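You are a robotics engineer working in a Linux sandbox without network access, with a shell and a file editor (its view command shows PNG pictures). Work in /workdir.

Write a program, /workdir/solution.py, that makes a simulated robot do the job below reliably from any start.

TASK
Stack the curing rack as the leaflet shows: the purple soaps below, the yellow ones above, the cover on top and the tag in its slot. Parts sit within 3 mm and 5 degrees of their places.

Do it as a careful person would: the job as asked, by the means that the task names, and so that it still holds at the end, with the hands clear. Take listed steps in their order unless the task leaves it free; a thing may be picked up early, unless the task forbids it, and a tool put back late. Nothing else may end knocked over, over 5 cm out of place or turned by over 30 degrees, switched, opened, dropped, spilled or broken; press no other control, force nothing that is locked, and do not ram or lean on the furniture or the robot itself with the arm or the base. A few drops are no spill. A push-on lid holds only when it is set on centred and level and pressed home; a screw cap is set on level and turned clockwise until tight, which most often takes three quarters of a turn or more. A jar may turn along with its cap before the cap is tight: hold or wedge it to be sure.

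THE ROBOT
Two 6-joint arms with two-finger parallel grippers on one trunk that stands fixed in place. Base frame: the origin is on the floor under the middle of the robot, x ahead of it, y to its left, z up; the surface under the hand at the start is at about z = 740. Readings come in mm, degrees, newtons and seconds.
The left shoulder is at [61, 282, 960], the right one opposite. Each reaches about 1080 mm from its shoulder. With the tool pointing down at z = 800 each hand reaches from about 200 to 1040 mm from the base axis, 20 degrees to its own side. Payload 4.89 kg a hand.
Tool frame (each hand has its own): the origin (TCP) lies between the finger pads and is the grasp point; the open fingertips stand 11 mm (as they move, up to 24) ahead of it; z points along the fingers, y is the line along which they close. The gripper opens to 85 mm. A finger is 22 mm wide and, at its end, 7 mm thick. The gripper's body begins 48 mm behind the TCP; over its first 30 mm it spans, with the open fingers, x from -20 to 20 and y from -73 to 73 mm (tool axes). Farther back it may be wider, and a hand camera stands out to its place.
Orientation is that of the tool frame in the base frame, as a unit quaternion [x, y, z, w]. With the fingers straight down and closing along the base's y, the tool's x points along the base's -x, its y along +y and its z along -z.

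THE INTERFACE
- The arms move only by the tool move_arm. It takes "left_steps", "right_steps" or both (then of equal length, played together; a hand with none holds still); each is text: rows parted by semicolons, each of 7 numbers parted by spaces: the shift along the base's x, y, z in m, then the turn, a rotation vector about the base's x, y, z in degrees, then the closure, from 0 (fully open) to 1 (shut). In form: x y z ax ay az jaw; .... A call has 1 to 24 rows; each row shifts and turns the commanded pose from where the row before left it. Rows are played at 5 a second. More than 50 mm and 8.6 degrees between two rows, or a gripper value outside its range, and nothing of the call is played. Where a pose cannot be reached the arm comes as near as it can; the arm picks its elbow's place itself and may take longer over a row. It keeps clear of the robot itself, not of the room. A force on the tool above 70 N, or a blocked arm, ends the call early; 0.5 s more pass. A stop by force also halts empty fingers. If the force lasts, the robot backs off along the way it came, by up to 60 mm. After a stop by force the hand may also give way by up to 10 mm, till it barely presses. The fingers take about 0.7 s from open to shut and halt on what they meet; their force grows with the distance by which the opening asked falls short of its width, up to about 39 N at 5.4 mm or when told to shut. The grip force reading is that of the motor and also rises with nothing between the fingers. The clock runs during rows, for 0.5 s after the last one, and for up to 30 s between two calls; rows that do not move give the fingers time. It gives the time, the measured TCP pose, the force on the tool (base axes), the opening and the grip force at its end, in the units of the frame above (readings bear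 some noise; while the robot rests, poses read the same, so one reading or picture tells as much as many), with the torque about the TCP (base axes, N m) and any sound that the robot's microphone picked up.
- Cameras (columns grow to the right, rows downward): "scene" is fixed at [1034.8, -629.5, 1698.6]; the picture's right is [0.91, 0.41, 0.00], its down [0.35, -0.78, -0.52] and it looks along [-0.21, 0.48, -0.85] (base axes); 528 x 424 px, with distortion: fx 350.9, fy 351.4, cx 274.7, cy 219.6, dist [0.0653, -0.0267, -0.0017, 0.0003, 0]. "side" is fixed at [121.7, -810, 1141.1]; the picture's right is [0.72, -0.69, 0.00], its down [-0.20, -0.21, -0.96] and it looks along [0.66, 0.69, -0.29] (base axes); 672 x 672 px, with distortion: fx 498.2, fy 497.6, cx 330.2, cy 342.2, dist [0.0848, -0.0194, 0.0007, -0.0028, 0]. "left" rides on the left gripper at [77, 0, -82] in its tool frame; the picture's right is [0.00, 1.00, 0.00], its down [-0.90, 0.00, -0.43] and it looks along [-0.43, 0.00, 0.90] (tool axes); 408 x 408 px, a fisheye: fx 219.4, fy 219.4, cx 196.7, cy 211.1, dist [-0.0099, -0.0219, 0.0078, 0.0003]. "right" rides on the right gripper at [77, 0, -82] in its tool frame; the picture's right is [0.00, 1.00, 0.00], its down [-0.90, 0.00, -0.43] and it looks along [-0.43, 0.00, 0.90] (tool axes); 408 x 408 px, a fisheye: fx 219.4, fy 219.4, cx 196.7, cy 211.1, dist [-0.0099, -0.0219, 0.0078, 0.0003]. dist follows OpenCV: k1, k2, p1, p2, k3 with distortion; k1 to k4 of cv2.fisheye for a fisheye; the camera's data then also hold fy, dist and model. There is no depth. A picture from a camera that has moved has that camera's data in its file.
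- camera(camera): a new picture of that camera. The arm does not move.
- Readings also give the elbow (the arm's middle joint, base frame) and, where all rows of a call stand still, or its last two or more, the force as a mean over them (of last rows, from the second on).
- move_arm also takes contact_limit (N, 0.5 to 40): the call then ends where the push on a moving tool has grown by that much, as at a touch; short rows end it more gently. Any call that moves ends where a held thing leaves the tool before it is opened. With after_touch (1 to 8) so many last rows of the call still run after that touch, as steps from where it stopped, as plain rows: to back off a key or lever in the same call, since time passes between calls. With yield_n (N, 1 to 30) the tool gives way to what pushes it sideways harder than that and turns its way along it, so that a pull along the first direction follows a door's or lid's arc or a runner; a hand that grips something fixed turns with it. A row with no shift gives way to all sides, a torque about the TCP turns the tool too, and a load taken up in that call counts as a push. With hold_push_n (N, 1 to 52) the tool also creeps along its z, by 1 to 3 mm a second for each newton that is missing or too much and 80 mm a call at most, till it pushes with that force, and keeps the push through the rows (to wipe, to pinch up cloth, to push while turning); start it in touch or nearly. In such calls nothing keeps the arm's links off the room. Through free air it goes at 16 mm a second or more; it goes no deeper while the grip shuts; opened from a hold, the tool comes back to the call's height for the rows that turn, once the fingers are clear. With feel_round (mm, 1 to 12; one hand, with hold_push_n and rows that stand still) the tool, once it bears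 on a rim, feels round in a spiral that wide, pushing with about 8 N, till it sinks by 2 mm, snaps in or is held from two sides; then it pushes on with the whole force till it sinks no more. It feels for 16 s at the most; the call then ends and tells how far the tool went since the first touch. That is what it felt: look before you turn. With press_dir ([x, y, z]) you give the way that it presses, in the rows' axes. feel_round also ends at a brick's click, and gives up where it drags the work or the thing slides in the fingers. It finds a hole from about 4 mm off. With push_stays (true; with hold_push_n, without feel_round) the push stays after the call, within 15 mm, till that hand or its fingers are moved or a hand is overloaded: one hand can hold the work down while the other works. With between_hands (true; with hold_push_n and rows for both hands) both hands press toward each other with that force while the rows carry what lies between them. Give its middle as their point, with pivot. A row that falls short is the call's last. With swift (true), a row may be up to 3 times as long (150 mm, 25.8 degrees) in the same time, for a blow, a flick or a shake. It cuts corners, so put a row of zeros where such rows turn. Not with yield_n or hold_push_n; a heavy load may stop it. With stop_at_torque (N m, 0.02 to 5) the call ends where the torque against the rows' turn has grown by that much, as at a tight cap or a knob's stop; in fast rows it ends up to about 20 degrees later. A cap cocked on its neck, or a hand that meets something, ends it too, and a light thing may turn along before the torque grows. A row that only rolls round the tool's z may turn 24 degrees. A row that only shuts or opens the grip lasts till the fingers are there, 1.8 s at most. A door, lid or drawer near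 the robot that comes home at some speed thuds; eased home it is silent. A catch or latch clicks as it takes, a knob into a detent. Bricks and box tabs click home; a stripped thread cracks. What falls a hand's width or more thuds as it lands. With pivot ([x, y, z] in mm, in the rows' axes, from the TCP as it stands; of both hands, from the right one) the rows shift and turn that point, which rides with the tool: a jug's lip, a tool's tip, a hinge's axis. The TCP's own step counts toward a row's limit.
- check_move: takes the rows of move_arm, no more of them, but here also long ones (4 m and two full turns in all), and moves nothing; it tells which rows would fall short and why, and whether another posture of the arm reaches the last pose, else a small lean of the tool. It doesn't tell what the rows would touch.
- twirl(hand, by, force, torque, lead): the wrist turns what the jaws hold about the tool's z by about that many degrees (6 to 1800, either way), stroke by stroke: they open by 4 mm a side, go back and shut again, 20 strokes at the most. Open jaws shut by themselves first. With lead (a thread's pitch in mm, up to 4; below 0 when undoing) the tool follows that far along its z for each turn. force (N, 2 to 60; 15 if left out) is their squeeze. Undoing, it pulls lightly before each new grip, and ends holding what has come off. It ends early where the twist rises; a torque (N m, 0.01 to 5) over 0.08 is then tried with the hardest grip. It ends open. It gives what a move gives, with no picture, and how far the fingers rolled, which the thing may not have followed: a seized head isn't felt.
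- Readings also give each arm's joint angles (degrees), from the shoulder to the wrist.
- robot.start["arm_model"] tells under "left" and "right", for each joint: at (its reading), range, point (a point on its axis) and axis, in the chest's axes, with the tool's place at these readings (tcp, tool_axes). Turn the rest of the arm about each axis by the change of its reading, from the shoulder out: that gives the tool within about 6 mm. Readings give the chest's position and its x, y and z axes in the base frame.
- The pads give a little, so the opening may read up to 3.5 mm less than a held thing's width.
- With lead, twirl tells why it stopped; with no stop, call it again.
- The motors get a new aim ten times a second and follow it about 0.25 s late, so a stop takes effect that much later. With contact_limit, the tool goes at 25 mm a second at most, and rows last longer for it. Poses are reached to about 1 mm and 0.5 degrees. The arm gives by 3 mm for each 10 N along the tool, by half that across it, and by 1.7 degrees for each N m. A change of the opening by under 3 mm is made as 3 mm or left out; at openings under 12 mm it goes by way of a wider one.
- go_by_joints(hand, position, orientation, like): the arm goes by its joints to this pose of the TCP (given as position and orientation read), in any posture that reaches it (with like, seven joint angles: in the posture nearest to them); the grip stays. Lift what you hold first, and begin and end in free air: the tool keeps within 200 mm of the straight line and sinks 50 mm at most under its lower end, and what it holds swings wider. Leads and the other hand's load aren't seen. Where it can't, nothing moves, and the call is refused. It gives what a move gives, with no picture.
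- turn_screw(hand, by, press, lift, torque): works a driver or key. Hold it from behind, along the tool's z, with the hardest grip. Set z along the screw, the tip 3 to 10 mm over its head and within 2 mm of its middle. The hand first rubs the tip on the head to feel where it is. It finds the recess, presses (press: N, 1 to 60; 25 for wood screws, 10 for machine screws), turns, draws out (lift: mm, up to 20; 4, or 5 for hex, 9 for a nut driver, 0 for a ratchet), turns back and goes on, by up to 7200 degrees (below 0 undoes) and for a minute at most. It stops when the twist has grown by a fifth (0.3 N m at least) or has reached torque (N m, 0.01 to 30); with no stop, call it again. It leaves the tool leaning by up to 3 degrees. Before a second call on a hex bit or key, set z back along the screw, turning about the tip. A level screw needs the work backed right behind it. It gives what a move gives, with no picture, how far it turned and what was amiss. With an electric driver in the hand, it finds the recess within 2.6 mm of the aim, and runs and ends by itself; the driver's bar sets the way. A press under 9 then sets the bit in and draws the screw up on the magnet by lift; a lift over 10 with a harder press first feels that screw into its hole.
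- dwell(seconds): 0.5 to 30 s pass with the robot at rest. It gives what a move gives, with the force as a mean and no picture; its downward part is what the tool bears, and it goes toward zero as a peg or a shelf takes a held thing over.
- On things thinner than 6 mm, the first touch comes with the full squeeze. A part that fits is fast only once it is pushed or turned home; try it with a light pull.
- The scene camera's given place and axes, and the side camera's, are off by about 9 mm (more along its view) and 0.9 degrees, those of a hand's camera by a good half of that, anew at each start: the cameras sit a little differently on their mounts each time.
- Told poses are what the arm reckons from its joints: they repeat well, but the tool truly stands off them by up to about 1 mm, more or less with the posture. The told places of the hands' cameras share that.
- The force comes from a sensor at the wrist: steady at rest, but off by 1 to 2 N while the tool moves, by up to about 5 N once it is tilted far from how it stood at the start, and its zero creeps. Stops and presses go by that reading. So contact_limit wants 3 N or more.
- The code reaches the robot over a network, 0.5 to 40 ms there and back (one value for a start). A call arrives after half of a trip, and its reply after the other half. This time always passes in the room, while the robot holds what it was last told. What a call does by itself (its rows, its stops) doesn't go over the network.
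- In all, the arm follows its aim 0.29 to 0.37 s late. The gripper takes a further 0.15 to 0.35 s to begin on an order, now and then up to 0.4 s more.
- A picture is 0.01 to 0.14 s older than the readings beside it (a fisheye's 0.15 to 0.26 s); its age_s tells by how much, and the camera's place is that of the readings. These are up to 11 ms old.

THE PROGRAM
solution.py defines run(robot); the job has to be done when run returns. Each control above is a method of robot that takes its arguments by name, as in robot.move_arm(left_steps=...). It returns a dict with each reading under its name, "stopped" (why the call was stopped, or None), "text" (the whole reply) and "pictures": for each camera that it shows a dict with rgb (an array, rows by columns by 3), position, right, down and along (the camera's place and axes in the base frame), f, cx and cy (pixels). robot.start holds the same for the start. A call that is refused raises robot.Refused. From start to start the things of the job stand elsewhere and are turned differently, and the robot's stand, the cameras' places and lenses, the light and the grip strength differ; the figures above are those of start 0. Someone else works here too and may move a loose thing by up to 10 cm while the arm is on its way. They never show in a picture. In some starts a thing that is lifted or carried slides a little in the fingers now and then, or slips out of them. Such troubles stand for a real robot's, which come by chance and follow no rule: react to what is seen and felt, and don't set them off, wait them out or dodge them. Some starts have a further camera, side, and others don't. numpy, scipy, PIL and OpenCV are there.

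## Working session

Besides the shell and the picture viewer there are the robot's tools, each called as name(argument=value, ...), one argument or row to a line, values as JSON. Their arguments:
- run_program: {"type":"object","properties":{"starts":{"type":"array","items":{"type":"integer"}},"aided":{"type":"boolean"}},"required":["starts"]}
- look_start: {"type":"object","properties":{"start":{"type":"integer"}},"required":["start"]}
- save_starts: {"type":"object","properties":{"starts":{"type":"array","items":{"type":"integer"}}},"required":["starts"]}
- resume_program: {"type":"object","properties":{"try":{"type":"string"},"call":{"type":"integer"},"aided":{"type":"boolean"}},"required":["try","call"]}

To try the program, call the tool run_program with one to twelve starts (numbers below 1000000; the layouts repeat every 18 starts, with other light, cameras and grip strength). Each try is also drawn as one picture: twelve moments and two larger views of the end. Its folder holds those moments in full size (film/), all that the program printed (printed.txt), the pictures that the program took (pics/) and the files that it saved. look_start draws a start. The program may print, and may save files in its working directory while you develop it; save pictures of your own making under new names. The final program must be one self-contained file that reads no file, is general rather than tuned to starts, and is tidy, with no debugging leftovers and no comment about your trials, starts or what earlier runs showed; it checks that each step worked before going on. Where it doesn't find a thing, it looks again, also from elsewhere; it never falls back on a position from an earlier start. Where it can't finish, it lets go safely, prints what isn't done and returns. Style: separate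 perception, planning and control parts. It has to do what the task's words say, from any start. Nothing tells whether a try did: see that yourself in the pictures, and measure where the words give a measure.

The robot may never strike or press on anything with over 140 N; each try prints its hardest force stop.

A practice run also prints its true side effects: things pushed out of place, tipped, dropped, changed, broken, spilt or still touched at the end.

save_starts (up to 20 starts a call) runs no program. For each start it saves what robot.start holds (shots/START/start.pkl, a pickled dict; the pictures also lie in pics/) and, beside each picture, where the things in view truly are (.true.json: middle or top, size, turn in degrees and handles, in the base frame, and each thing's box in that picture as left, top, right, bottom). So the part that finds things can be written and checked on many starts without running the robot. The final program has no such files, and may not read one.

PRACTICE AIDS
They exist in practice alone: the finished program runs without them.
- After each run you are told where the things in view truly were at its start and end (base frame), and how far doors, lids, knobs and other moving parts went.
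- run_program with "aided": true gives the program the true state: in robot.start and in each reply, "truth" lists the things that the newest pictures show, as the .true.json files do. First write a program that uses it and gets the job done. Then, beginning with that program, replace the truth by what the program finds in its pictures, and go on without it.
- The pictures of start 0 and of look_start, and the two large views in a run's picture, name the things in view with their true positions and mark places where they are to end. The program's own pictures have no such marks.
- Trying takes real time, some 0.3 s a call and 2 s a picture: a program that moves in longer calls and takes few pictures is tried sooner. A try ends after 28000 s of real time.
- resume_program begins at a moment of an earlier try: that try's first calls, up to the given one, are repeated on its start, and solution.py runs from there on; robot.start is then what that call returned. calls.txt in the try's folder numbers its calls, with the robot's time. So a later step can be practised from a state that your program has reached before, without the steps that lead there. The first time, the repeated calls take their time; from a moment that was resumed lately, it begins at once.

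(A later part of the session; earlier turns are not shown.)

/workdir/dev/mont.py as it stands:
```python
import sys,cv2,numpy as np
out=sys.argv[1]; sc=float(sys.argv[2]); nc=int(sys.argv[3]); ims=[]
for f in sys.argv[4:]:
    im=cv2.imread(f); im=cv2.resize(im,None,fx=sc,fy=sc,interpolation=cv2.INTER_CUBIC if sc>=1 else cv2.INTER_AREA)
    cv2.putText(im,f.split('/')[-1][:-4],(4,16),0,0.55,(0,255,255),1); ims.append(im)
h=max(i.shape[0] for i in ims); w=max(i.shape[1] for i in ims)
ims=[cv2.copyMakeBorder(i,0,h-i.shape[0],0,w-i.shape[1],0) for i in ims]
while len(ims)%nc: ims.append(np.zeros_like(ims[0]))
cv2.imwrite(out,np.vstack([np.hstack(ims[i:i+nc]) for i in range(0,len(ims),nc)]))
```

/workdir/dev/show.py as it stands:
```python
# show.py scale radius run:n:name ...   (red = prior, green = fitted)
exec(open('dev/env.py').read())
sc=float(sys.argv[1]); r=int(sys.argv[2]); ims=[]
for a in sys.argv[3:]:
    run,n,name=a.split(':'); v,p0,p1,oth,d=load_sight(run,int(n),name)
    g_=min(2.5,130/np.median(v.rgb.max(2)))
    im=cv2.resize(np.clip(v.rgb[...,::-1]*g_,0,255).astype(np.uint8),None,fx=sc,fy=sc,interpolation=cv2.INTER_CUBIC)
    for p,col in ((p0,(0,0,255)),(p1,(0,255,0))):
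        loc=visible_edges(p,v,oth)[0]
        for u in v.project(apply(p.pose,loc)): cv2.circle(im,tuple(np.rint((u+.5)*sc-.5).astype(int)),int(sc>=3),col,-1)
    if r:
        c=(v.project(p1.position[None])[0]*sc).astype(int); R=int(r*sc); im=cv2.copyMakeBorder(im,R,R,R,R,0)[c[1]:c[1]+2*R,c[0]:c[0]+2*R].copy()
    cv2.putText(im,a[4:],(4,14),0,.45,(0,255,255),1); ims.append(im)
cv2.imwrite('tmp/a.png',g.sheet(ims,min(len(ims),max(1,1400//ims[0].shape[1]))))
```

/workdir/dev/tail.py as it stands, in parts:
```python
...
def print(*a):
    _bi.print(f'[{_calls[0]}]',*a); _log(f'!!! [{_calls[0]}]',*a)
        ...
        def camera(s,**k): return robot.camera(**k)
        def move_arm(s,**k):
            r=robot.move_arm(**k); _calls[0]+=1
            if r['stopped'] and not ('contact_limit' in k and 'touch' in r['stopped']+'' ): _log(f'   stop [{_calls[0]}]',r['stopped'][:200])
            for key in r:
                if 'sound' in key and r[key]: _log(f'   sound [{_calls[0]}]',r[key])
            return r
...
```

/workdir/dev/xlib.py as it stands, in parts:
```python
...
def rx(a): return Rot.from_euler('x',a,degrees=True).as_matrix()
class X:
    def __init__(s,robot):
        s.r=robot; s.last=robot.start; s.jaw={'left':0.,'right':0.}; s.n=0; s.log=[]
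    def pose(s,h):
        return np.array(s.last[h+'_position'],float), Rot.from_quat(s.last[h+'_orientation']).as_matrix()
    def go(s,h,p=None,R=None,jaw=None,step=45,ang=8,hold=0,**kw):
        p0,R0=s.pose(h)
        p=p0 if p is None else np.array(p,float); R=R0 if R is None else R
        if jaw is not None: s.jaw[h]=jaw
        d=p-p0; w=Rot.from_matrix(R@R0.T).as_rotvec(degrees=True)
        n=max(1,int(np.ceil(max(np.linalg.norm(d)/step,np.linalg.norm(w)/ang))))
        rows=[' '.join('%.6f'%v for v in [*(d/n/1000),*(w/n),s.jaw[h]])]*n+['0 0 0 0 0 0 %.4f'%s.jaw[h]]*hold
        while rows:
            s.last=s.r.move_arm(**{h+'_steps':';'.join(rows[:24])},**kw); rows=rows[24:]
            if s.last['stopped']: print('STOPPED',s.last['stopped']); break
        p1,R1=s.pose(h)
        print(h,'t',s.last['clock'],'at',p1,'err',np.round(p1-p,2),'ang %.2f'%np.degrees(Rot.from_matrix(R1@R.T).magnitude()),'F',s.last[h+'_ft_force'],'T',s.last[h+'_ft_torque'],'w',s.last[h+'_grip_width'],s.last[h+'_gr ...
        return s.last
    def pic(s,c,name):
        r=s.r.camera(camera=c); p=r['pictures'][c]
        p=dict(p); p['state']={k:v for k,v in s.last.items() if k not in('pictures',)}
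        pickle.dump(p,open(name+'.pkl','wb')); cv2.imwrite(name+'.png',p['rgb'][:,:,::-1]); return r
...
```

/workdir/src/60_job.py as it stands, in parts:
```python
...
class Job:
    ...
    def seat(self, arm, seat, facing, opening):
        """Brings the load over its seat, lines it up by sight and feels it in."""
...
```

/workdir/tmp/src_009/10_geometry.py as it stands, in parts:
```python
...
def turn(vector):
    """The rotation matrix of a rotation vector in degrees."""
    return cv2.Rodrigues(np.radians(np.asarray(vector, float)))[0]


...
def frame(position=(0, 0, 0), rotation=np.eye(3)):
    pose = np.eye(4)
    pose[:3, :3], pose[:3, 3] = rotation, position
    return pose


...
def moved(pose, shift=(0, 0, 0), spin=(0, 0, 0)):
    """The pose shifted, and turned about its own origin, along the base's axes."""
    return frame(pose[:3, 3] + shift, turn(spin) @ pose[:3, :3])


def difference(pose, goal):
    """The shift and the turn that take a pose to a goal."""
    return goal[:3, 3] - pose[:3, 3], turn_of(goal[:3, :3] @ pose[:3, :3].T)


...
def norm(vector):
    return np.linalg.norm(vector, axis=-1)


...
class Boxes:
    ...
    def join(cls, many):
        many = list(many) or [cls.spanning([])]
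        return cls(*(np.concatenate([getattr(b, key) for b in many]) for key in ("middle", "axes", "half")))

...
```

resume_program(
  try="010_start21",
  call=262,
)

```text
start 21: the program ran to its end; ended at 629 s after 17 calls; force stops 0; side effects: none; picture: runs/011_start21/film.png
truly, at the start (base frame, mm): curing rack base middle [854.0, -65.0, 766.0], turned -90.0 degrees; fresh lavender soap middle [794.0, 105.0, 762.0], turned 180.0 degrees; rack post middle [730.0, 30.0, 795.0], turned -90.0 degrees; fresh lavender soap middle [818.0, 175.0, 778.0], turned -92.0 degrees; rack post middle [730.0, 85.0, 795.0], turned -90.0 degrees; fresh lavender soap middle [818.0, 235.0, 778.0], turned -89.0 degrees; rack post middle [730.0, 140.0, 795.0], turned -90.0 degrees; fresh lavender soap middle [833.0, 373.0, 761.0], turned 90.0 degrees; rack post middle [730.0, 195.0, 795.0], turned -90.0 degrees; fresh lemongrass soap middle [818.0, -245.0, 778.0], turned -87.0 degrees; rack post middle [730.0, -160.0, 795.0], turned -90.0 degrees; fresh lemongrass soap middle [691.0, -427.0, 762.0], turned -178.0 degrees; rack post middle [730.0, -215.0, 795.0], turned -90.0 degrees; fresh lemongrass soap middle [830.0, -330.0, 762.0], turned 180.0 degrees; rack post middle [730.0, -270.0, 795.0], turned -90.0 degrees; fresh lemongrass soap middle [834.0, -460.0, 762.0], turned -91.0 degrees
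truly, at the end (base frame, mm): curing rack base middle [855.0, -65.0, 766.0], turned -90.0 degrees; fresh lavender soap middle [855.0, -89.0, 800.0], turned 90.0 degrees; rack post middle [802.0, 53.0, 818.0], turned -75.0 degrees; fresh lavender soap middle [855.0, 8.0, 800.0], turned -90.0 degrees; rack post middle [910.0, 53.0, 818.0], turned -125.0 degrees; fresh lavender soap middle [855.0, -40.0, 800.0], turned -91.0 degrees; rack post middle [730.0, 140.0, 795.0], turned -90.0 degrees; fresh lavender soap middle [855.0, -137.0, 800.0], turned 90.0 degrees; rack post middle [730.0, 195.0, 795.0], turned -90.0 degrees; fresh lemongrass soap middle [818.0, -245.0, 778.0], turned -87.0 degrees; rack post middle [802.0, -182.0, 818.0], turned -106.0 degrees; fresh lemongrass soap middle [691.0, -427.0, 762.0], turned -178.0 degrees; rack post middle [910.0, -183.0, 818.0], turned -75.0 degrees; fresh lemongrass soap middle [830.0, -330.0, 762.0], turned 180.0 degrees; rack post middle [730.0, -270.0, 795.0], turned -90.0 degrees; fresh lemongrass soap middle [834.0, -460.0, 762.0], turned -91.0 degrees
left t 621.0 at [905.   54.7 850.2] err [0.6 0.6 1.1] ang 0.00 F [-0.2, 0.3, 3.6] T [-0.05, -0.29, 0.01] w 19.5 37.1 []
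clock: 621.0
left_position: [905.0, 54.7, 850.2]
left_orientation: [0.127, 0.982, -0.02, 0.14]
left_ft_force: [-0.2, 0.3, 3.6]
left_mean force: [-0.37, 0.34, 3.14]
left_ft_torque: [-0.05, -0.29, 0.01]
left_grip_width: 19.5
left_grasp_force: 37.1
left_joint angles: [15.0, 60.9, 0.0, 45.9, 123.1, 89.9, 0.3]
left_elbow: [417.0, 317.1, 1167.0]
right_position: [481.5, -430.6, 1031.0]
right_orientation: [0.173, 0.985, 0.0, -0.002]
right_ft_force: [0.6, -0.2, -1.3]
right_mean force: [0.84, -0.33, -1.13]
right_ft_torque: [0.06, 0.09, 0.0]
right_grip_width: 28.5
right_grasp_force: 0.0
right_joint angles: [-20.0, -10.5, 0.0, 115.9, 105.2, 90.0, -0.1]
right_elbow: [-10.2, -387.0, 1378.0]
left joints allow a turn about the tool's z of: [170.0, -170.0]
chest position: [-0.1, 0.1, 960.1]
chest axes: [[1.0, 0.0, 0.0], [0.0, 1.0, 0.0], [0.0, 0.0, 1.0]]
left t 623.0 at [904.   54.1 849. ] err [-1.  -0.6 -1.2] ang 0.00 F [-1.2, 0.5, 0.6] T [-0.09, -0.12, -0.03] w 28.5 0.0 []
left t 624.9 at [903.9  54.4 868.9] err [-0.1  0.3 -0.1] ang 0.00 F [-1.6, 0.1, -0.3] T [-0.02, -0.18, 0.0] w 28.5 0.1 []
left t 626.7 at [903.6  54.6 889.7] err [-0.3  0.2  0.8] ang 0.00 F [-1.8, -0.1, 0.3] T [-0.03, -0.23, 0.01] w 28.5 0.1 []
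left t 628.6 at [903.7  54.4 909.1] err [ 0.1 -0.2 -0.6] ang 0.00 F [-2.2, 0.1, 0.3] T [-0.06, -0.3, -0.01] w 28.5 0.1 []
```

```bash
cd /workdir; cat dev/xlib.py > solution.py; cat >> solution.py <<'EOF'

def run(robot):
    x=X(robot); h='left'; x.jaw[h]=1.0
    p,R=x.pose(h)
    x.go(h,p+[0,0,-17],step=1.5,hold=2,contact_limit=6)
    x.go(h,None,jaw=(85.3-28)/85.6,hold=4)
    p,R=x.pose(h); x.go(h,p+[0,0,70],step=6,hold=2); x.pic('left','a')
EOF
python3 dev/show.py 3 70 010_start21:59:post 010_start21:64:post 010_start21:69:post 010_start21:70:post 010_start21:55:post 010_start21:60:post
```

```text
(no output)
```

resume_program(
  try="010_start21",
  call=262,
)

```text
start 21: the program ran to its end; ended at 626 s after 4 calls; force stops 0; side effects: none; picture: runs/012_start21/film.png
truly, at the start (base frame, mm): curing rack base middle [854.0, -65.0, 766.0], turned -90.0 degrees; fresh lavender soap middle [794.0, 105.0, 762.0], turned 180.0 degrees; rack post middle [730.0, 30.0, 795.0], turned -90.0 degrees; fresh lavender soap middle [818.0, 175.0, 778.0], turned -92.0 degrees; rack post middle [730.0, 85.0, 795.0], turned -90.0 degrees; fresh lavender soap middle [818.0, 235.0, 778.0], turned -89.0 degrees; rack post middle [730.0, 140.0, 795.0], turned -90.0 degrees; fresh lavender soap middle [833.0, 373.0, 761.0], turned 90.0 degrees; rack post middle [730.0, 195.0, 795.0], turned -90.0 degrees; fresh lemongrass soap middle [818.0, -245.0, 778.0], turned -87.0 degrees; rack post middle [730.0, -160.0, 795.0], turned -90.0 degrees; fresh lemongrass soap middle [691.0, -427.0, 762.0], turned -178.0 degrees; rack post middle [730.0, -215.0, 795.0], turned -90.0 degrees; fresh lemongrass soap middle [830.0, -330.0, 762.0], turned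 180.0 degrees; rack post middle [730.0, -270.0, 795.0], turned -90.0 degrees; fresh lemongrass soap middle [834.0, -460.0, 762.0], turned -91.0 degrees
truly, at the end (base frame, mm): curing rack base middle [854.0, -67.0, 766.0], turned -90.0 degrees; fresh lavender soap middle [856.0, -90.0, 800.0], turned 90.0 degrees; rack post middle [786.0, 26.0, 779.0], turned -39.0 degrees; fresh lavender soap middle [856.0, 5.0, 800.0], turned -89.0 degrees; rack post middle [1077.0, 55.0, 750.0], turned 104.0 degrees; fresh lavender soap middle [856.0, -44.0, 800.0], turned -90.0 degrees; rack post middle [730.0, 140.0, 795.0], turned -90.0 degrees; fresh lavender soap middle [855.0, -139.0, 800.0], turned 90.0 degrees; rack post middle [730.0, 195.0, 795.0], turned -90.0 degrees; fresh lemongrass soap middle [818.0, -245.0, 778.0], turned -87.0 degrees; rack post middle [780.0, -155.0, 759.0], turned -25.0 degrees; fresh lemongrass soap middle [691.0, -427.0, 762.0], turned -178.0 degrees; rack post middle [998.0, -86.0, 759.0], turned -15.0 degrees; fresh lemongrass soap middle [830.0, -330.0, 762.0], turned 180.0 degrees; rack post middle [730.0, -270.0, 795.0], turned -90.0 degrees; fresh lemongrass soap middle [834.0, -460.0, 762.0], turned -91.0 degrees
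left t 620.9 at [904.8  54.9 850.2] err [0.4 0.8 1.1] ang 0.11 F [-0.1, 0.3, 2.8] T [-0.1, -0.31, -0.01] w 19.5 37.3 []
left t 622.9 at [904.1  55.  849.1] err [-0.7  0.1 -1.1] ang 0.00 F [-1.5, 0.4, 0.5] T [-0.09, -0.15, -0.02] w 28.5 0.1 []
left t 626.4 at [903.9  54.5 919. ] err [-0.2 -0.5 -0.1] ang 0.00 F [-1.6, 0.7, -0.1] T [-0.15, -0.22, -0.04] w 28.5 0.1 []
```

View /workdir/tmp/a.png

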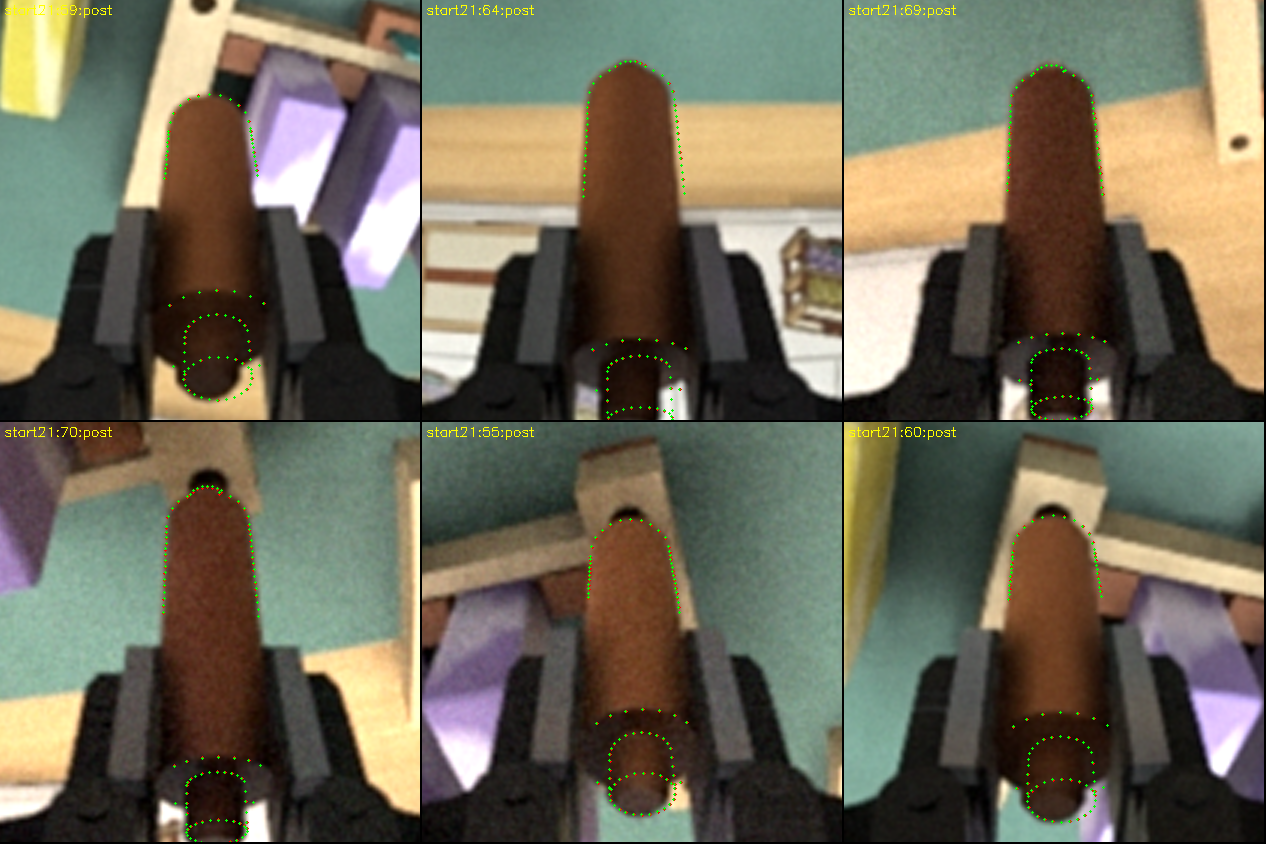

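```bash
cd /workdir; cat dev/xlib.py > solution.py; cat >> solution.py <<'EOF'

def run(robot):
    x=X(robot); h='left'; x.jaw[h]=1.0
    p,R=x.pose(h)
    x.go(h,p+[0,0,-17],step=1.5,hold=2,contact_limit=6)
    x.go(h,None,jaw=(85.3-28)/85.6,hold=4); print(x.last['text'][-300:])
    for k in range(3):
        x.pic('left',f'a{k}'); x.pic('scene',f'b{k}'); robot.dwell(seconds=0.5)
EOF
```

```text
(no output)
```

resume_program(
  try="010_start21",
  call=262,
)

```text
start 21: the program ran to its end; ended at 626 s after 11 calls; force stops 0; side effects: none; picture: runs/013_start21/film.png
truly, at the start (base frame, mm): curing rack base middle [854.0, -65.0, 766.0], turned -90.0 degrees; fresh lavender soap middle [794.0, 105.0, 762.0], turned 180.0 degrees; rack post middle [730.0, 30.0, 795.0], turned -90.0 degrees; fresh lavender soap middle [818.0, 175.0, 778.0], turned -92.0 degrees; rack post middle [730.0, 85.0, 795.0], turned -90.0 degrees; fresh lavender soap middle [818.0, 235.0, 778.0], turned -89.0 degrees; rack post middle [730.0, 140.0, 795.0], turned -90.0 degrees; fresh lavender soap middle [833.0, 373.0, 761.0], turned 90.0 degrees; rack post middle [730.0, 195.0, 795.0], turned -90.0 degrees; fresh lemongrass soap middle [818.0, -245.0, 778.0], turned -87.0 degrees; rack post middle [730.0, -160.0, 795.0], turned -90.0 degrees; fresh lemongrass soap middle [691.0, -427.0, 762.0], turned -178.0 degrees; rack post middle [730.0, -215.0, 795.0], turned -90.0 degrees; fresh lemongrass soap middle [830.0, -330.0, 762.0], turned 180.0 degrees; rack post middle [730.0, -270.0, 795.0], turned -90.0 degrees; fresh lemongrass soap middle [834.0, -460.0, 762.0], turned -91.0 degrees
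truly, at the end (base frame, mm): curing rack base middle [854.0, -67.0, 766.0], turned -90.0 degrees; fresh lavender soap middle [856.0, -90.0, 800.0], turned 90.0 degrees; rack post middle [786.0, 26.0, 779.0], turned -39.0 degrees; fresh lavender soap middle [856.0, 5.0, 800.0], turned -89.0 degrees; rack post middle [1077.0, 55.0, 750.0], turned 104.0 degrees; fresh lavender soap middle [856.0, -44.0, 800.0], turned -90.0 degrees; rack post middle [730.0, 140.0, 795.0], turned -90.0 degrees; fresh lavender soap middle [855.0, -139.0, 800.0], turned 90.0 degrees; rack post middle [730.0, 195.0, 795.0], turned -90.0 degrees; fresh lemongrass soap middle [818.0, -245.0, 778.0], turned -87.0 degrees; rack post middle [780.0, -155.0, 759.0], turned -25.0 degrees; fresh lemongrass soap middle [691.0, -427.0, 762.0], turned -178.0 degrees; rack post middle [998.0, -86.0, 759.0], turned -15.0 degrees; fresh lemongrass soap middle [830.0, -330.0, 762.0], turned 180.0 degrees; rack post middle [730.0, -270.0, 795.0], turned -90.0 degrees; fresh lemongrass soap middle [834.0, -460.0, 762.0], turned -91.0 degrees
left t 620.9 at [904.8  54.9 850.2] err [0.4 0.8 1.1] ang 0.11 F [-0.1, 0.3, 2.8] T [-0.1, -0.31, -0.01] w 19.5 37.3 []
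left t 622.9 at [904.1  55.  849.1] err [-0.7  0.1 -1.1] ang 0.00 F [-1.5, 0.4, 0.5] T [-0.09, -0.15, -0.02] w 28.5 0.1 []
force: 0.1
right_joint angles: [-20.0, -10.5, 0.0, 115.9, 105.2, 90.0, -0.1]
right_elbow: [-10.2, -387.0, 1378.0]
left joints allow a turn about the tool's z of: [170.0, -170.0]
chest position: [-0.1, 0.1, 960.1]
chest axes: [[1.0, 0.0, 0.0], [0.0, 1.0, 0.0], [0.0, 0.0, 1.0]]
heard: thud, thud, thud
```

```bash
cd /workdir; d=$(ls -d runs/013*); python3 dev/mont.py tmp/a.png 1 3 $d/a0.png $d/a1.png $d/a2.png
```

```text
(no output)
```

View /workdir/tmp/a.png

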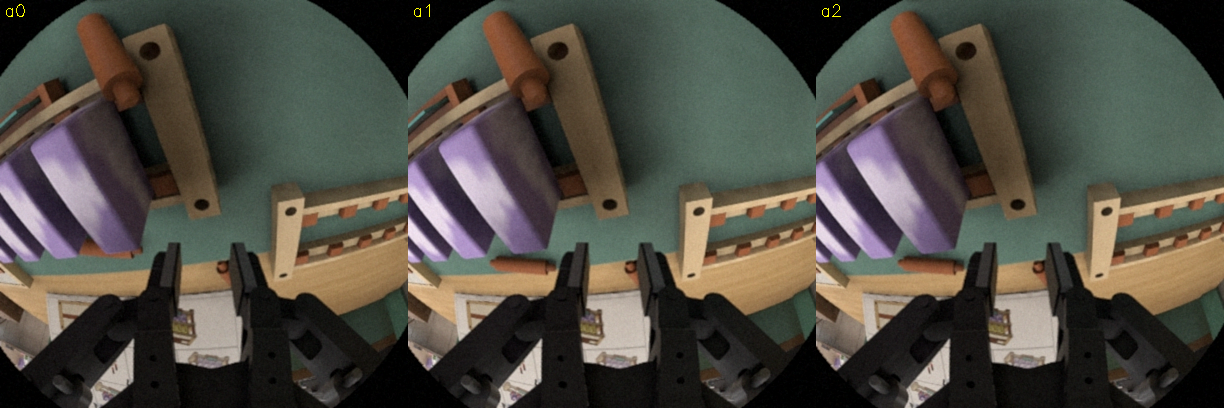

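```bash
cd /workdir; cat > dev/e2.py <<'EOF'

def run(robot):
    import builtins; global print
    print=lambda *a: builtins.print(*a,file=open('log.txt','a'))
    x=X(robot); h='left'; x.jaw[h]=1.0; rng=np.random.default_rng(SEED)
    p0,R=x.pose(h); seat=np.array([904.6,54.6,851.0]); top=seat+[0,0,14]
    def go(p,**k):
        # keep orientation untouched, track the commanded place
        d=np.array(p)-aim[0]; n=max(1,int(np.ceil(np.linalg.norm(d)/k.pop('step',3))))
        rows=[' '.join('%.6f'%v for v in [*(d/n/1000),0,0,0,x.jaw[h]])]*n+['0 0 0 0 0 0 %.4f'%x.jaw[h]]*k.pop('hold',2)
        x.last=robot.move_arm(left_steps=';'.join(rows),**k); aim[0]=x.pose(h)[0] if x.last['stopped'] else np.array(p,float)
        print(x.pose(h)[0],x.last[h+'_ft_force'],x.last[h+'_grip_width'],x.last.get('heard'),bool(x.last['stopped']))
        return x.last.get('heard')
    aim=[p0]
    for n in range(COUNT):
        off=np.append(rng.uniform(-.9,.9,2),0); print('cycle',n,off)
        go(top+off); 
        heard=go(top+off-[0,0,14+rng.uniform(0.5,3)],step=1.5,contact_limit=6)
        if x.pose(h)[0][2]>seat[2]+4: go(top+off); continue
        if RELIEVE: heard=go(x.pose(h)[0]+[0,0,RELIEVE],hold=1) or heard
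        x.jaw[h]=(85.3-28)/85.6; heard=go(aim[0],hold=4) or heard
        heard=go(seat,hold=0) or heard
        x.jaw[h]=1.0; heard=go(seat,hold=4) or heard
        if heard or x.last[h+'_grip_width']<15:
            builtins.print('event in cycle',n,heard,list(x.last)); x.pic('left','a'); return
    builtins.print('no event in',COUNT)
EOF
(cat dev/xlib.py; echo "SEED=1; COUNT=80; RELIEVE=0"; cat dev/e2.py) > solution.py
```

```text
(no output)
```

resume_program(
  try="010_start21",
  call=262,
)

```text
start 21: the program ran to its end; ended at 1392 s after 386 calls; force stops 0; side effects: wj rack post01 is still touched; picture: runs/014_start21/film.png
truly, at the start (base frame, mm): curing rack base middle [854.0, -65.0, 766.0], turned -90.0 degrees; fresh lavender soap middle [794.0, 105.0, 762.0], turned 180.0 degrees; rack post middle [730.0, 30.0, 795.0], turned -90.0 degrees; fresh lavender soap middle [818.0, 175.0, 778.0], turned -92.0 degrees; rack post middle [730.0, 85.0, 795.0], turned -90.0 degrees; fresh lavender soap middle [818.0, 235.0, 778.0], turned -89.0 degrees; rack post middle [730.0, 140.0, 795.0], turned -90.0 degrees; fresh lavender soap middle [833.0, 373.0, 761.0], turned 90.0 degrees; rack post middle [730.0, 195.0, 795.0], turned -90.0 degrees; fresh lemongrass soap middle [818.0, -245.0, 778.0], turned -87.0 degrees; rack post middle [730.0, -160.0, 795.0], turned -90.0 degrees; fresh lemongrass soap middle [691.0, -427.0, 762.0], turned -178.0 degrees; rack post middle [730.0, -215.0, 795.0], turned -90.0 degrees; fresh lemongrass soap middle [830.0, -330.0, 762.0], turned 180.0 degrees; rack post middle [730.0, -270.0, 795.0], turned -90.0 degrees; fresh lemongrass soap middle [834.0, -460.0, 762.0], turned -91.0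 degrees
truly, at the end (base frame, mm): curing rack base middle [854.0, -65.0, 766.0], turned -90.0 degrees; fresh lavender soap middle [854.0, -89.0, 800.0], turned 90.0 degrees; rack post middle [801.0, 53.0, 818.0], turned -75.0 degrees; fresh lavender soap middle [854.0, 8.0, 800.0], turned -90.0 degrees; rack post middle [909.0, 53.0, 818.0], turned -116.0 degrees; fresh lavender soap middle [855.0, -40.0, 800.0], turned -90.0 degrees; rack post middle [730.0, 140.0, 795.0], turned -90.0 degrees; fresh lavender soap middle [855.0, -137.0, 800.0], turned 90.0 degrees; rack post middle [730.0, 195.0, 795.0], turned -90.0 degrees; fresh lemongrass soap middle [818.0, -245.0, 778.0], turned -87.0 degrees; rack post middle [802.0, -182.0, 818.0], turned -106.0 degrees; fresh lemongrass soap middle [691.0, -427.0, 762.0], turned -178.0 degrees; rack post middle [910.0, -183.0, 818.0], turned -75.0 degrees; fresh lemongrass soap middle [830.0, -330.0, 762.0], turned 180.0 degrees; rack post middle [730.0, -270.0, 795.0], turned -90.0 degrees; fresh lemongrass soap middle [834.0, -460.0, 762.0], turned -91.0 degrees
no event in 80
```

```bash
cd /workdir; tail -22 runs/014*/log.txt
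```

```text
[904.2  54.1 850.9] [-2.5, 1.0, 1.2] 19.5 None False
[904.2  54.1 849.8] [-2.2, 1.6, 0.3] 28.5 None False
[905.   53.9 850.8] [-2.7, 1.7, 0.0] 28.5 None False
[905.2  54.9 850.7] [-2.5, 1.3, -0.2] 19.5 None False
cycle 77 [ 0.06654974 -0.08813     0.        ]
[905.   55.  864.8] [-2.5, 1.4, -1.0] 19.5 None False
[905.2  54.6 850.9] [-3.9, 1.2, 3.3] 19.5 None False
[905.1  54.8 848.9] [-3.3, 1.0, 0.0] 28.5 None False
[905.3  54.6 850.9] [-2.9, 1.3, -0.6] 28.5 None False
[905.2  54.6 851. ] [-3.0, 1.5, -0.5] 19.5 None False
cycle 78 [0.81747241 0.533783   0.        ]
[906.3  55.4 865. ] [-2.6, 1.4, -1.1] 19.5 None False
[905.9  55.1 850.9] [-3.5, 1.2, 3.5] 19.5 None False
[905.8  55.4 848.8] [-2.9, 1.3, 0.3] 28.5 None False
[904.8  54.3 850.9] [-2.7, 1.8, -0.1] 28.5 None False
[904.8  54.3 851. ] [-2.9, 1.5, 0.0] 19.5 None False
cycle 79 [0.62104156 0.78975329 0.        ]
[905.5  55.5 865.1] [-2.9, 1.3, -1.3] 19.5 None False
[905.   55.4 850.9] [-3.6, -1.6, 2.5] 19.5 None False
[905.1  55.3 850.2] [-2.4, 1.2, -0.4] 28.5 None False
[905.1  55.3 850.2] [-2.3, 1.1, -0.5] 28.5 None False
[904.9  54.3 851. ] [-3.1, 1.1, 0.0] 19.5 None False
```

```bash
cd /workdir; cat > dev/e3.py <<'EOF'

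def run(robot):
    import builtins
    log=lambda *a: builtins.print(*a,file=open('log.txt','a'))
    np.set_printoptions(suppress=True,precision=2)
    rng=np.random.default_rng(SEED); r=robot.start
    tool=lambda r: frame(r['left_position'],Rotation.from_quat(r['left_orientation']).as_matrix())
    aim=[tool(r)]; OPEN=(85.3-28)/85.6
    def play(seq):
        rows=[]
        for goal,n,jaw in seq:
            s,w=difference(aim[0],goal); rows+=[' '.join('%.6f'%v for v in [*(s/n/1000),*(w/n),jaw])]*n; aim[0]=goal
        r=robot.move_arm(left_steps=';'.join(rows))
        if r['stopped']: aim[0]=tool(r)
        return r
    seat=frame([904.6,54.6,850.9],aim[0][:3,:3]); tip=np.array([909.,53.3,772.])
    robot.dwell(seconds=1)
    r=play([(seat,8,1.),(seat,3,1.),(seat,4,OPEN),(seat,4,1.)]); log(r['text'][-60:])
    for n in range(COUNT):
        off=np.append(rng.uniform(-.8,.8,2),0); w=np.append(rng.uniform(-TILT,TILT,2),0); deep=rng.uniform(0.5,3)
        T=frame(tip+off,turn(w))@frame(-tip)@seat
        r=play([(moved(seat,13*Z),2,1.),(moved(T,13*Z),2,1.),(moved(T,-deep*Z),5,1.),(moved(T,-deep*Z),2,1.)])
        f=r['left_ft_force']; z=r['left_position'][2]
        r2=play([(aim[0],3,OPEN),(seat,2,OPEN),(seat,3,1.)])
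        log(n,off,w,round(deep,1),z,f,r2['left_grip_width'],r.get('heard'),r2.get('heard'),r['stopped'])
        if 'heard' in r['text']+r2['text'] or r2['left_grip_width']<15:
            print('event in cycle',n,list(r2)); robot.camera(camera='left'); return
    print('no event in',COUNT)
EOF
(cat src/00* src/10*; echo "SEED=1; COUNT=100; TILT=2.2"; cat dev/e3.py) > solution.py
```

```text
(no output)
```

resume_program(
  try="010_start21",
  call=262,
)

```text
start 21: the program ran to its end; ended at 631 s after 5 calls; force stops 0; side effects: wj rack post00 on the floor; wj rack post10 on the floor; wj rack post11 on the floor; picture: runs/015_start21/film.png
truly, at the start (base frame, mm): curing rack base middle [854.0, -65.0, 766.0], turned -90.0 degrees; fresh lavender soap middle [794.0, 105.0, 762.0], turned 180.0 degrees; rack post middle [730.0, 30.0, 795.0], turned -90.0 degrees; fresh lavender soap middle [818.0, 175.0, 778.0], turned -92.0 degrees; rack post middle [730.0, 85.0, 795.0], turned -90.0 degrees; fresh lavender soap middle [818.0, 235.0, 778.0], turned -89.0 degrees; rack post middle [730.0, 140.0, 795.0], turned -90.0 degrees; fresh lavender soap middle [833.0, 373.0, 761.0], turned 90.0 degrees; rack post middle [730.0, 195.0, 795.0], turned -90.0 degrees; fresh lemongrass soap middle [818.0, -245.0, 778.0], turned -87.0 degrees; rack post middle [730.0, -160.0, 795.0], turned -90.0 degrees; fresh lemongrass soap middle [691.0, -427.0, 762.0], turned -178.0 degrees; rack post middle [730.0, -215.0, 795.0], turned -90.0 degrees; fresh lemongrass soap middle [830.0, -330.0, 762.0], turned 180.0 degrees; rack post middle [730.0, -270.0, 795.0], turned -90.0 degrees; fresh lemongrass soap middle [834.0, -460.0, 762.0], turned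 -91.0 degrees
truly, at the end (base frame, mm): curing rack base middle [856.0, -72.0, 766.0], turned -94.0 degrees; fresh lavender soap middle [856.0, -90.0, 803.0], turned 87.0 degrees; rack post middle [641.0, -92.0, 10.0], turned 78.0 degrees; fresh lavender soap middle [860.0, 0.0, 800.0], turned -94.0 degrees; rack post middle [1130.0, 398.0, 750.0], turned 137.0 degrees; fresh lavender soap middle [857.0, -48.0, 800.0], turned -93.0 degrees; rack post middle [730.0, 140.0, 795.0], turned -90.0 degrees; fresh lavender soap middle [853.0, -144.0, 800.0], turned 87.0 degrees; rack post middle [730.0, 195.0, 795.0], turned -90.0 degrees; fresh lemongrass soap middle [818.0, -245.0, 778.0], turned -87.0 degrees; rack post middle [313.0, -76.0, 10.0], turned -118.0 degrees; fresh lemongrass soap middle [691.0, -427.0, 762.0], turned -178.0 degrees; rack post middle [1480.0, 415.0, 10.0], turned 18.0 degrees; fresh lemongrass soap middle [830.0, -330.0, 762.0], turned -125.0 degrees; rack post middle [730.0, -270.0, 795.0], turned -90.0 degrees; fresh lemongrass soap middle [834.0, -460.0, 762.0], turned -81.0 degrees
event in cycle 0 ['stopped', 'text', 'clock', 'left_position', 'left_orientation', 'left_ft_force', 'left_mean force', 'left_ft_torque', 'left_grip_width', 'left_grasp_force', 'left_joint angles', 'left_elbow', 'right_position', 'right_orientation', 'right_ft_force', 'right_mean force', 'right_ft_torque', 'right_grip_width', 'right_grasp_force', 'right_joint angles', 'right_elbow', "left joints allow a turn about the tool's z of", 'chest position', 'chest axes', 'pictures']
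```

```bash
cd /workdir; tail -8 runs/015*/log.txt; echo; sed -n '/^move.*tray/,$p' runs/010_start4/log.txt | grep -v "stop \[" | cut -c1-150 | head -50; grep -v "^     v" runs/010_start11/log.txt | cut -c1-150 | head -12
```

```text
0, 1.0, 0.0], [0.0, 0.0, 1.0]]
heard: thud, thud, thud, thud
0 [0.02 0.72 0.  ] [-1.57  1.97  0.  ] 1.3 849.7 [-1.8, 0.6, 1.0] 0.0 None None None

move [337] t723 tray [919. 358. 749.] tray left 25.5 [ 0.  0. -1.] [ 0.  0. -1.] cpu0
     v99 tray: e0.84 c0.93 n738 [ 0.33  0.32 -0.01] [-0.   -0.01 -0.09]
     v100 tray: e0.83 c0.93 n690 [ 0.14 -0.02  0.06] [-0.01 -0.02  0.05]
     v101 tray: e0.74 c0.82 n559 [-0.21  0.11 -0.36] [-0.    0.04  0.08]
     v101 base: e0.87 c0.76 n268 [-1.29 -0.76 -0.03] [ 0.   -0.   -0.01]
     v102 tray: e0.81 c0.87 n556 [-0.14  0.08 -0.24] [-0.01  0.01  0.03]
     v102 base: e0.75 c0.84 n152 [ 0.2  -0.15 -0.01] [-0.   -0.    0.03]
   lower [0. 0. 0.] True at [ 0.18 -0.33  0.76] [ 0.   1.  -0.5] w 25.5
     v103 tray: e0.87 c0.91 n714 [ 0.3  -0.09  0.26] [-0.15 -0.24 -0.11]
move [361] t782 yellow soap [ 720. -314.  778.] yellow soap 1 right 26.0 [ 0. -0. -1.] [ 0.  0. -1.] cpu1
     v104 yellow soap: e0.90 c0.89 n125 [-0.37  0.09  0.02] [-0.01 -0.01 -0.09]
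     v105 yellow soap: e0.89 c0.90 n149 [ 0.14  0.05 -0.01] [-0.02  0.02  0.26]
     v106 yellow soap: e0.80 c0.86 n122 [0.3  0.23 0.03] [ 0.05 -0.62  0.13]
     v106 tray: e0.76 c0.90 n715 [1.09 1.   0.02] [ 0.    0.   -0.03]
     v107 yellow soap: e0.85 c0.85 n121 [-0.16 -0.14 -0.07] [-0.06 -0.19 -0.06]
     v107 tray: e0.75 c0.90 n698 [ 0.06 -0.03  0.04] [ 0.   -0.   -0.04]
   lower [0. 0. 0.] True at [ 0.31 -0.07 -0.54] [-2.   0.1  3.2] w 25.9
     v108 yellow soap: e0.89 c0.87 n102 [-0.59 -0.19  0.13] [-0.06  0.13 -0.17]
move [383] t825 yellow soap [ 719. -194.  777.] yellow soap 2 right 80.0 [-0.    0.26 -0.96] [-0.04  0.26 -0.97] cpu1
     v109 yellow soap: e0.73 c0.76 n142 [0.15 0.3  0.01] [ 0.02  0.01 -0.9 ]
     v110 yellow soap: e0.84 c0.84 n141 [-0.11  0.36  0.01] [ 0.02 -0.    0.16]
     v111 yellow soap: e0.72 c0.84 n141 [-0.35 -0.03 -0.59] [ 0.04  0.53 -0.04]
     v111 tray: e0.70 c0.90 n361 [ 0.15 -0.01  0.02] [-0.    0.   -0.03]
     v112 yellow soap: e0.56 c0.86 n80 [ 0.11 -0.    0.11] [ 0.05  0.12 -0.03]
     v112 yellow soap: e0.66 c0.85 n88 [ 0.46  0.   -1.12] [ 0.03  9.94 -0.02]
     v112 yellow soap: e0.65 c0.85 n88 [ 0.04  0.   -0.03] [ 0.03  0.12 -0.02]
     v112 tray: e0.95 c0.90 n161 [ 0.02 -0.34  0.08] [-0.   -0.    0.02]
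   lower [0. 0. 0.] False at [-0.13  0.28  5.81] [-1.1  1.1  0.9] w 80.1
     v113 yellow soap: e0.69 c0.82 n84 [ 0.07  0.01 -0.  ] [ 0.01 -0.04 -0.01]
     v113 yellow soap: e0.85 c0.82 n86 [ 0.18 -0.   -0.67] [-0.    3.37  0.  ]
     v113 yellow soap: e0.87 c0.82 n84 [0.08 0.   0.01] [ 0.01 -0.18 -0.01]
     v113 tray: e0.68 c0.99 n104 [ 0.71 -0.56 -0.  ] [ 0.    0.   -0.14]
   lower [0. 0. 0.] False at [0.17 0.48 6.32] [-1.4  1.3  0.9] w 80.1
   lower [1. 0. 0.] False at [0.42 0.18 6.33] [-1.8  1.3  0.9] w 80.1
   lower [-0.8  0.6  0. ] False at [-0.73  0.65  6.1 ] [-1.5  0.7  1.2] w 80.1
   lower [ 0.3 -1.   0. ] False at [ 0.03 -1.14  6.02] [-1.1  1.5  1.4] w 80.1
   lower [0.3 1.  0. ] False at [0.64 0.27 6.22] [-2.3  1.1  1.9] w 80.1
   lower [-0.8 -0.6  0. ] False at [-0.15 -0.74  6.01] [-1.2  2.   0.9] w 80.1
     v114 yellow soap: e0.87 c0.79 n84 [-0.07 -0.   -0.05] [ 0.03  0.07 -0.01]
     v114 tray: e0.50 c0.96 n58 [-0.13 -1.05 -0.01] [ 0.   -0.    0.12]
!!! [430] Trouble: the tray is not where it was.
     v115 yellow soap: e0.62 c0.81 n145 [-1.4   0.01  0.59] [-0.01 -0.31  0.01]
     v115 yellow soap: e0.77 c0.81 n147 [-2.05 -0.01  1.36] [ 0.03  0.16 -0.04]
     v115 yellow soap: e0.76 c0.81 n147 [-0.02 -0.01  0.  ] [ 0.02  0.01 -0.03]
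!!! [473] Traceback (most recent call last):
  File "solution.py", line 1895, in run
    try: _run(R())
         ~~~~^^^^^
  File "solution.py", line 1810, in run
    job.work()
calibrated 0.61 10 [ 2.71  0.51 12.47  0.34  0.13 -0.  ]
calibrated 0.87 10 [-3.1   7.02 -6.33  0.09  0.17  0.62]
stock [59] v0-23 lacking {} stands 9
move [59] t168 tag [726.  34. 769.] tag right 2.0 [-0. -0. -1.] [ 0.  0. -1.] cpu0
   stop [75] stopped in row 7 (right hand): the force on the tool changed by as much as was asked; the commanded pose now lies on the row's line, as f
   lower [0. 0. 0.] False at [ 0.58  0.08 13.97] [-0.5 -0.7  0.8] w 2.0
   stop [81] stopped in row 7 (right hand): the force on the tool changed by as much as was asked; the commanded pose now lies on the row's line, as f
   lower [0. 0. 0.] False at [ 0.26  0.87 14.02] [-0.1 -0.7  0.8] w 2.0
   stop [85] stopped in row 7 (right hand): the force on the tool changed by as much as was asked; the commanded pose now lies on the row's line, as f
   lower [0. 1. 0.] False at [-0.16  1.83 14.12] [ 0.2 -0.8  1.1] w 2.0
   lower [-0. -1. -0.] True at [ 0.39 -0.71  0.02] [-0.2  0.   2.8] w 2.0
move [92] t240 purple soap [706. 393. 762.] purple soap 4 left 80.0 [ 0.61 -0.35 -0.71] [-0.   -0.71 -0.71] cpu1
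```

```bash
cd /workdir; head -7 runs/014*/log.txt; cat dev/xlib.py > solution.py; cat >> solution.py <<'EOF'

def run(robot):
    x=X(robot); h='left'; x.jaw[h]=1.0
    x.pic('left','a0')
    for k in range(4):
        r=robot.dwell(seconds=2); print(r['left_ft_force'],r['left_ft_torque'],r['left_grip_width'],r['left_grasp_force'])
    x.pic('left','a1')
    p,R=x.pose(h); x.go(h,p+[0,0,-9],step=1.5,hold=2); x.pic('left','a2')
    x.go(h,None,jaw=(85.3-28)/85.6,hold=4); print(x.last['text'][-40:]); x.pic('left','a3')
EOF
```

```text
cycle 0 [0.02127892 0.81083465 0.        ]
[904.4  55.4 864.9] [-1.7, 0.0, 0.9] 19.5 None False
[904.8  55.4 858.2] [-1.5, 0.1, 0.2] 19.5 None True
[903.5  55.5 865.7] [-0.9, 0.2, 0.2] 19.5 None False
cycle 1 [ 0.807569   -0.33870339  0.        ]
[904.6  54.3 865.6] [-1.5, 0.3, -0.1] 19.5 None False
[904.6  54.2 850.2] [-1.2, 0.0, 1.1] 19.5 None False
```

resume_program(
  try="010_start21",
  call=262,
)

```text
start 21: the program ran to its end; ended at 632 s after 10 calls; force stops 0; side effects: wj rack post00 on the floor; picture: runs/016_start21/film.png
truly, at the start (base frame, mm): curing rack base middle [854.0, -65.0, 766.0], turned -90.0 degrees; fresh lavender soap middle [794.0, 105.0, 762.0], turned 180.0 degrees; rack post middle [730.0, 30.0, 795.0], turned -90.0 degrees; fresh lavender soap middle [818.0, 175.0, 778.0], turned -92.0 degrees; rack post middle [730.0, 85.0, 795.0], turned -90.0 degrees; fresh lavender soap middle [818.0, 235.0, 778.0], turned -89.0 degrees; rack post middle [730.0, 140.0, 795.0], turned -90.0 degrees; fresh lavender soap middle [833.0, 373.0, 761.0], turned 90.0 degrees; rack post middle [730.0, 195.0, 795.0], turned -90.0 degrees; fresh lemongrass soap middle [818.0, -245.0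, 778.0], turned -87.0 degrees; rack post middle [730.0, -160.0, 795.0], turned -90.0 degrees; fresh lemongrass soap middle [691.0, -427.0, 762.0], turned -178.0 degrees; rack post middle [730.0, -215.0, 795.0], turned -90.0 degrees; fresh lemongrass soap middle [830.0, -330.0, 762.0], turned 180.0 degrees; rack post middle [730.0, -270.0, 795.0], turned -90.0 degrees; fresh lemongrass soap middle [834.0, -460.0, 762.0], turned -91.0 degrees
truly, at the end (base frame, mm): curing rack base middle [854.0, -60.0, 766.0], turned -91.0 degrees; fresh lavender soap middle [855.0, -85.0, 800.0], turned 89.0 degrees; rack post middle [343.0, -678.0, 10.0], turned 142.0 degrees; fresh lavender soap middle [857.0, 13.0, 800.0], turned -91.0 degrees; rack post middle [860.0, 59.0, 793.0], turned -94.0 degrees; fresh lavender soap middle [854.0, -36.0, 800.0], turned -91.0 degrees; rack post middle [730.0, 140.0, 795.0], turned -90.0 degrees; fresh lavender soap middle [855.0, -131.0, 800.0], turned 89.0 degrees; rack post middle [730.0, 195.0, 795.0], turned -90.0 degrees; fresh lemongrass soap middle [818.0, -245.0, 778.0], turned -87.0 degrees; rack post middle [792.0, -185.0, 820.0], turned -100.0 degrees; fresh lemongrass soap middle [691.0, -427.0, 762.0], turned -178.0 degrees; rack post middle [783.0, -931.0, 810.0], turned -7.0 degrees; fresh lemongrass soap middle [830.0, -330.0, 762.0], turned -130.0 degrees; rack post middle [730.0, -270.0, 795.0], turned -90.0 degrees; fresh lemongrass soap middle [834.0, -460.0, 762.0], turned -82.0 degrees
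[-1.2, 0.0, 1.1] [-0.02, -0.1, -0.01] 19.5 37.3
[-1.4, -0.1, 0.9] [-0.01, -0.14, 0.0] 19.5 36.8
[-1.5, 0.1, 0.9] [-0.05, -0.14, -0.01] 19.5 36.5
[-1.2, 0.0, 0.9] [-0.03, -0.11, -0.01] 19.5 36.3
left t 629.8 at [904.8  54.4 857. ] err [ 0.4  0.3 -0.1] ang 0.16 F [0.3, 0.7, 1.3] T [-0.04, -0.32, 0.0] w 19.5 37.0 []
left t 631.8 at [903.9  54.5 856.9] err [-0.9  0.1 -0.1] ang 0.00 F [-1.8, 0.0, 0.5] T [-0.02, -0.21, -0.02] w 28.5 0.2 []
0.0, 1.0]]
heard: thud, thud, thud, thud
```

```bash
cd /workdir; python3 - <<'EOF'
import cv2,glob,numpy as np
d=glob.glob('runs/016*')[0]; e=glob.glob('runs/011*')[0]
ims=[cv2.resize(np.clip(cv2.imread(f)[150:350,150:260]*2.2,0,255).astype(np.uint8),None,fx=2,fy=2,interpolation=cv2.INTER_CUBIC) for f in [f'{d}/a{k}.png' for k in range(4)]+[f'{e}/a1.png',f'{e}/a2.png']]
cv2.imwrite('tmp/a.png',np.hstack(ims))
EOF
```

```text
(no output)
```

View /workdir/tmp/a.png

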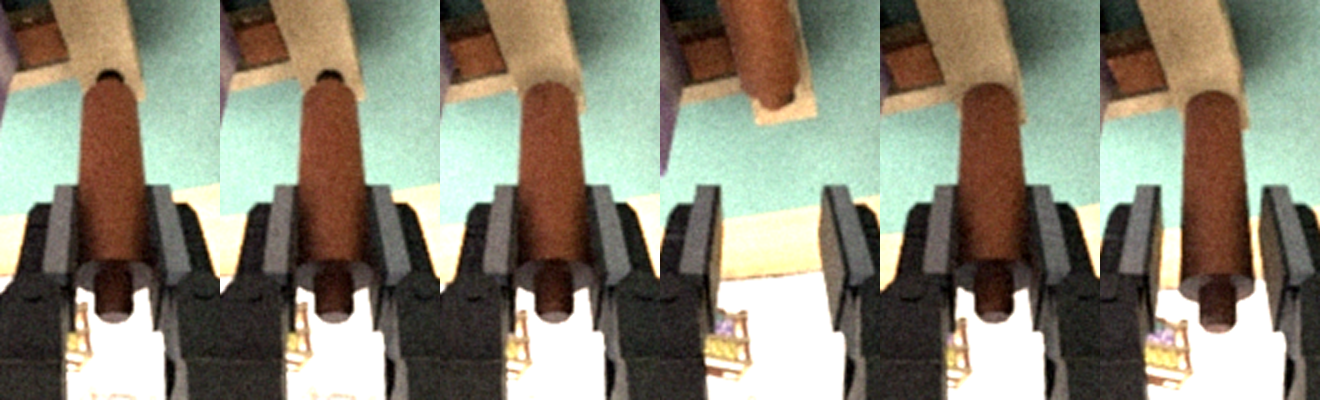

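```bash
cd /workdir; cat > dev/e3.py <<'EOF'

def run(robot):
    import builtins
    log=lambda *a: builtins.print(*a,file=open('log.txt','a'))
    np.set_printoptions(suppress=True,precision=2)
    rng=np.random.default_rng(SEED)
    x=X_(robot); h='left'; x.jaw[h]=1.0; OPEN=(85.3-28)/85.6
    p,R=x.pose(h); robot.camera(camera='left'); robot.camera(camera='scene')
    x.go(h,p+[0,0,-17],step=1.5,hold=2,contact_limit=6); robot.camera(camera='left'); robot.camera(camera='scene')
    r=x.go(h,None,jaw=OPEN,hold=4)
    if 'heard' in r['text']: print('event in prefix'); return
    tool=lambda r: frame(r['left_position'],Rotation.from_quat(r['left_orientation']).as_matrix())
    aim=[tool(r)]
    def play(seq):
        rows=[]
        for goal,n,jaw in seq:
            s,w=difference(aim[0],goal); rows+=[' '.join('%.6f'%v for v in [*(s/n/1000),*(w/n),jaw])]*n; aim[0]=goal
        r=robot.move_arm(left_steps=';'.join(rows))
        if r['stopped']: aim[0]=tool(r)
        return r
    seat=frame([904.6,54.6,850.9],aim[0][:3,:3]); tip=np.array([909.,53.3,772.])
    r=play([(seat,2,OPEN),(seat,4,1.)])
    for name,count,TILT,lo,hi in PLAN:
      for n in range(count):
        off=np.append(rng.uniform(-.7,.7,2),0); w=np.append(rng.uniform(-TILT,TILT,2),0); deep=rng.uniform(lo,hi)
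        T=frame(tip+off,turn(w))@frame(-tip)@seat
        r=play([(moved(seat,7*Z),1,1.),(moved(T,7*Z),1,1.),(moved(T,-deep*Z),3,1.),(moved(T,-deep*Z),1,1.)])
        f=r['left_ft_force']; z=r['left_position'][2]
        r2=play([(aim[0],3,OPEN),(seat,2,OPEN),(seat,3,1.)])
        log(name,n,off,w,round(deep,1),z,f,r2['left_grip_width'],r['stopped'])
        if 'heard' in r['text']+r2['text'] or r2['left_grip_width']<15:
            print('event in',name,n); robot.camera(camera='left'); return
    print('no event')
EOF
(cat src/00* src/10*; sed 's/^class X:/class X_:/' dev/xlib.py; echo "SEED=1; PLAN=[('tilt',20,2.2,.5,3),('drop',20,0,-6,-1),('both',20,2.2,-6,-1)]"; cat dev/e3.py) > solution.py
```

```text
(no output)
```

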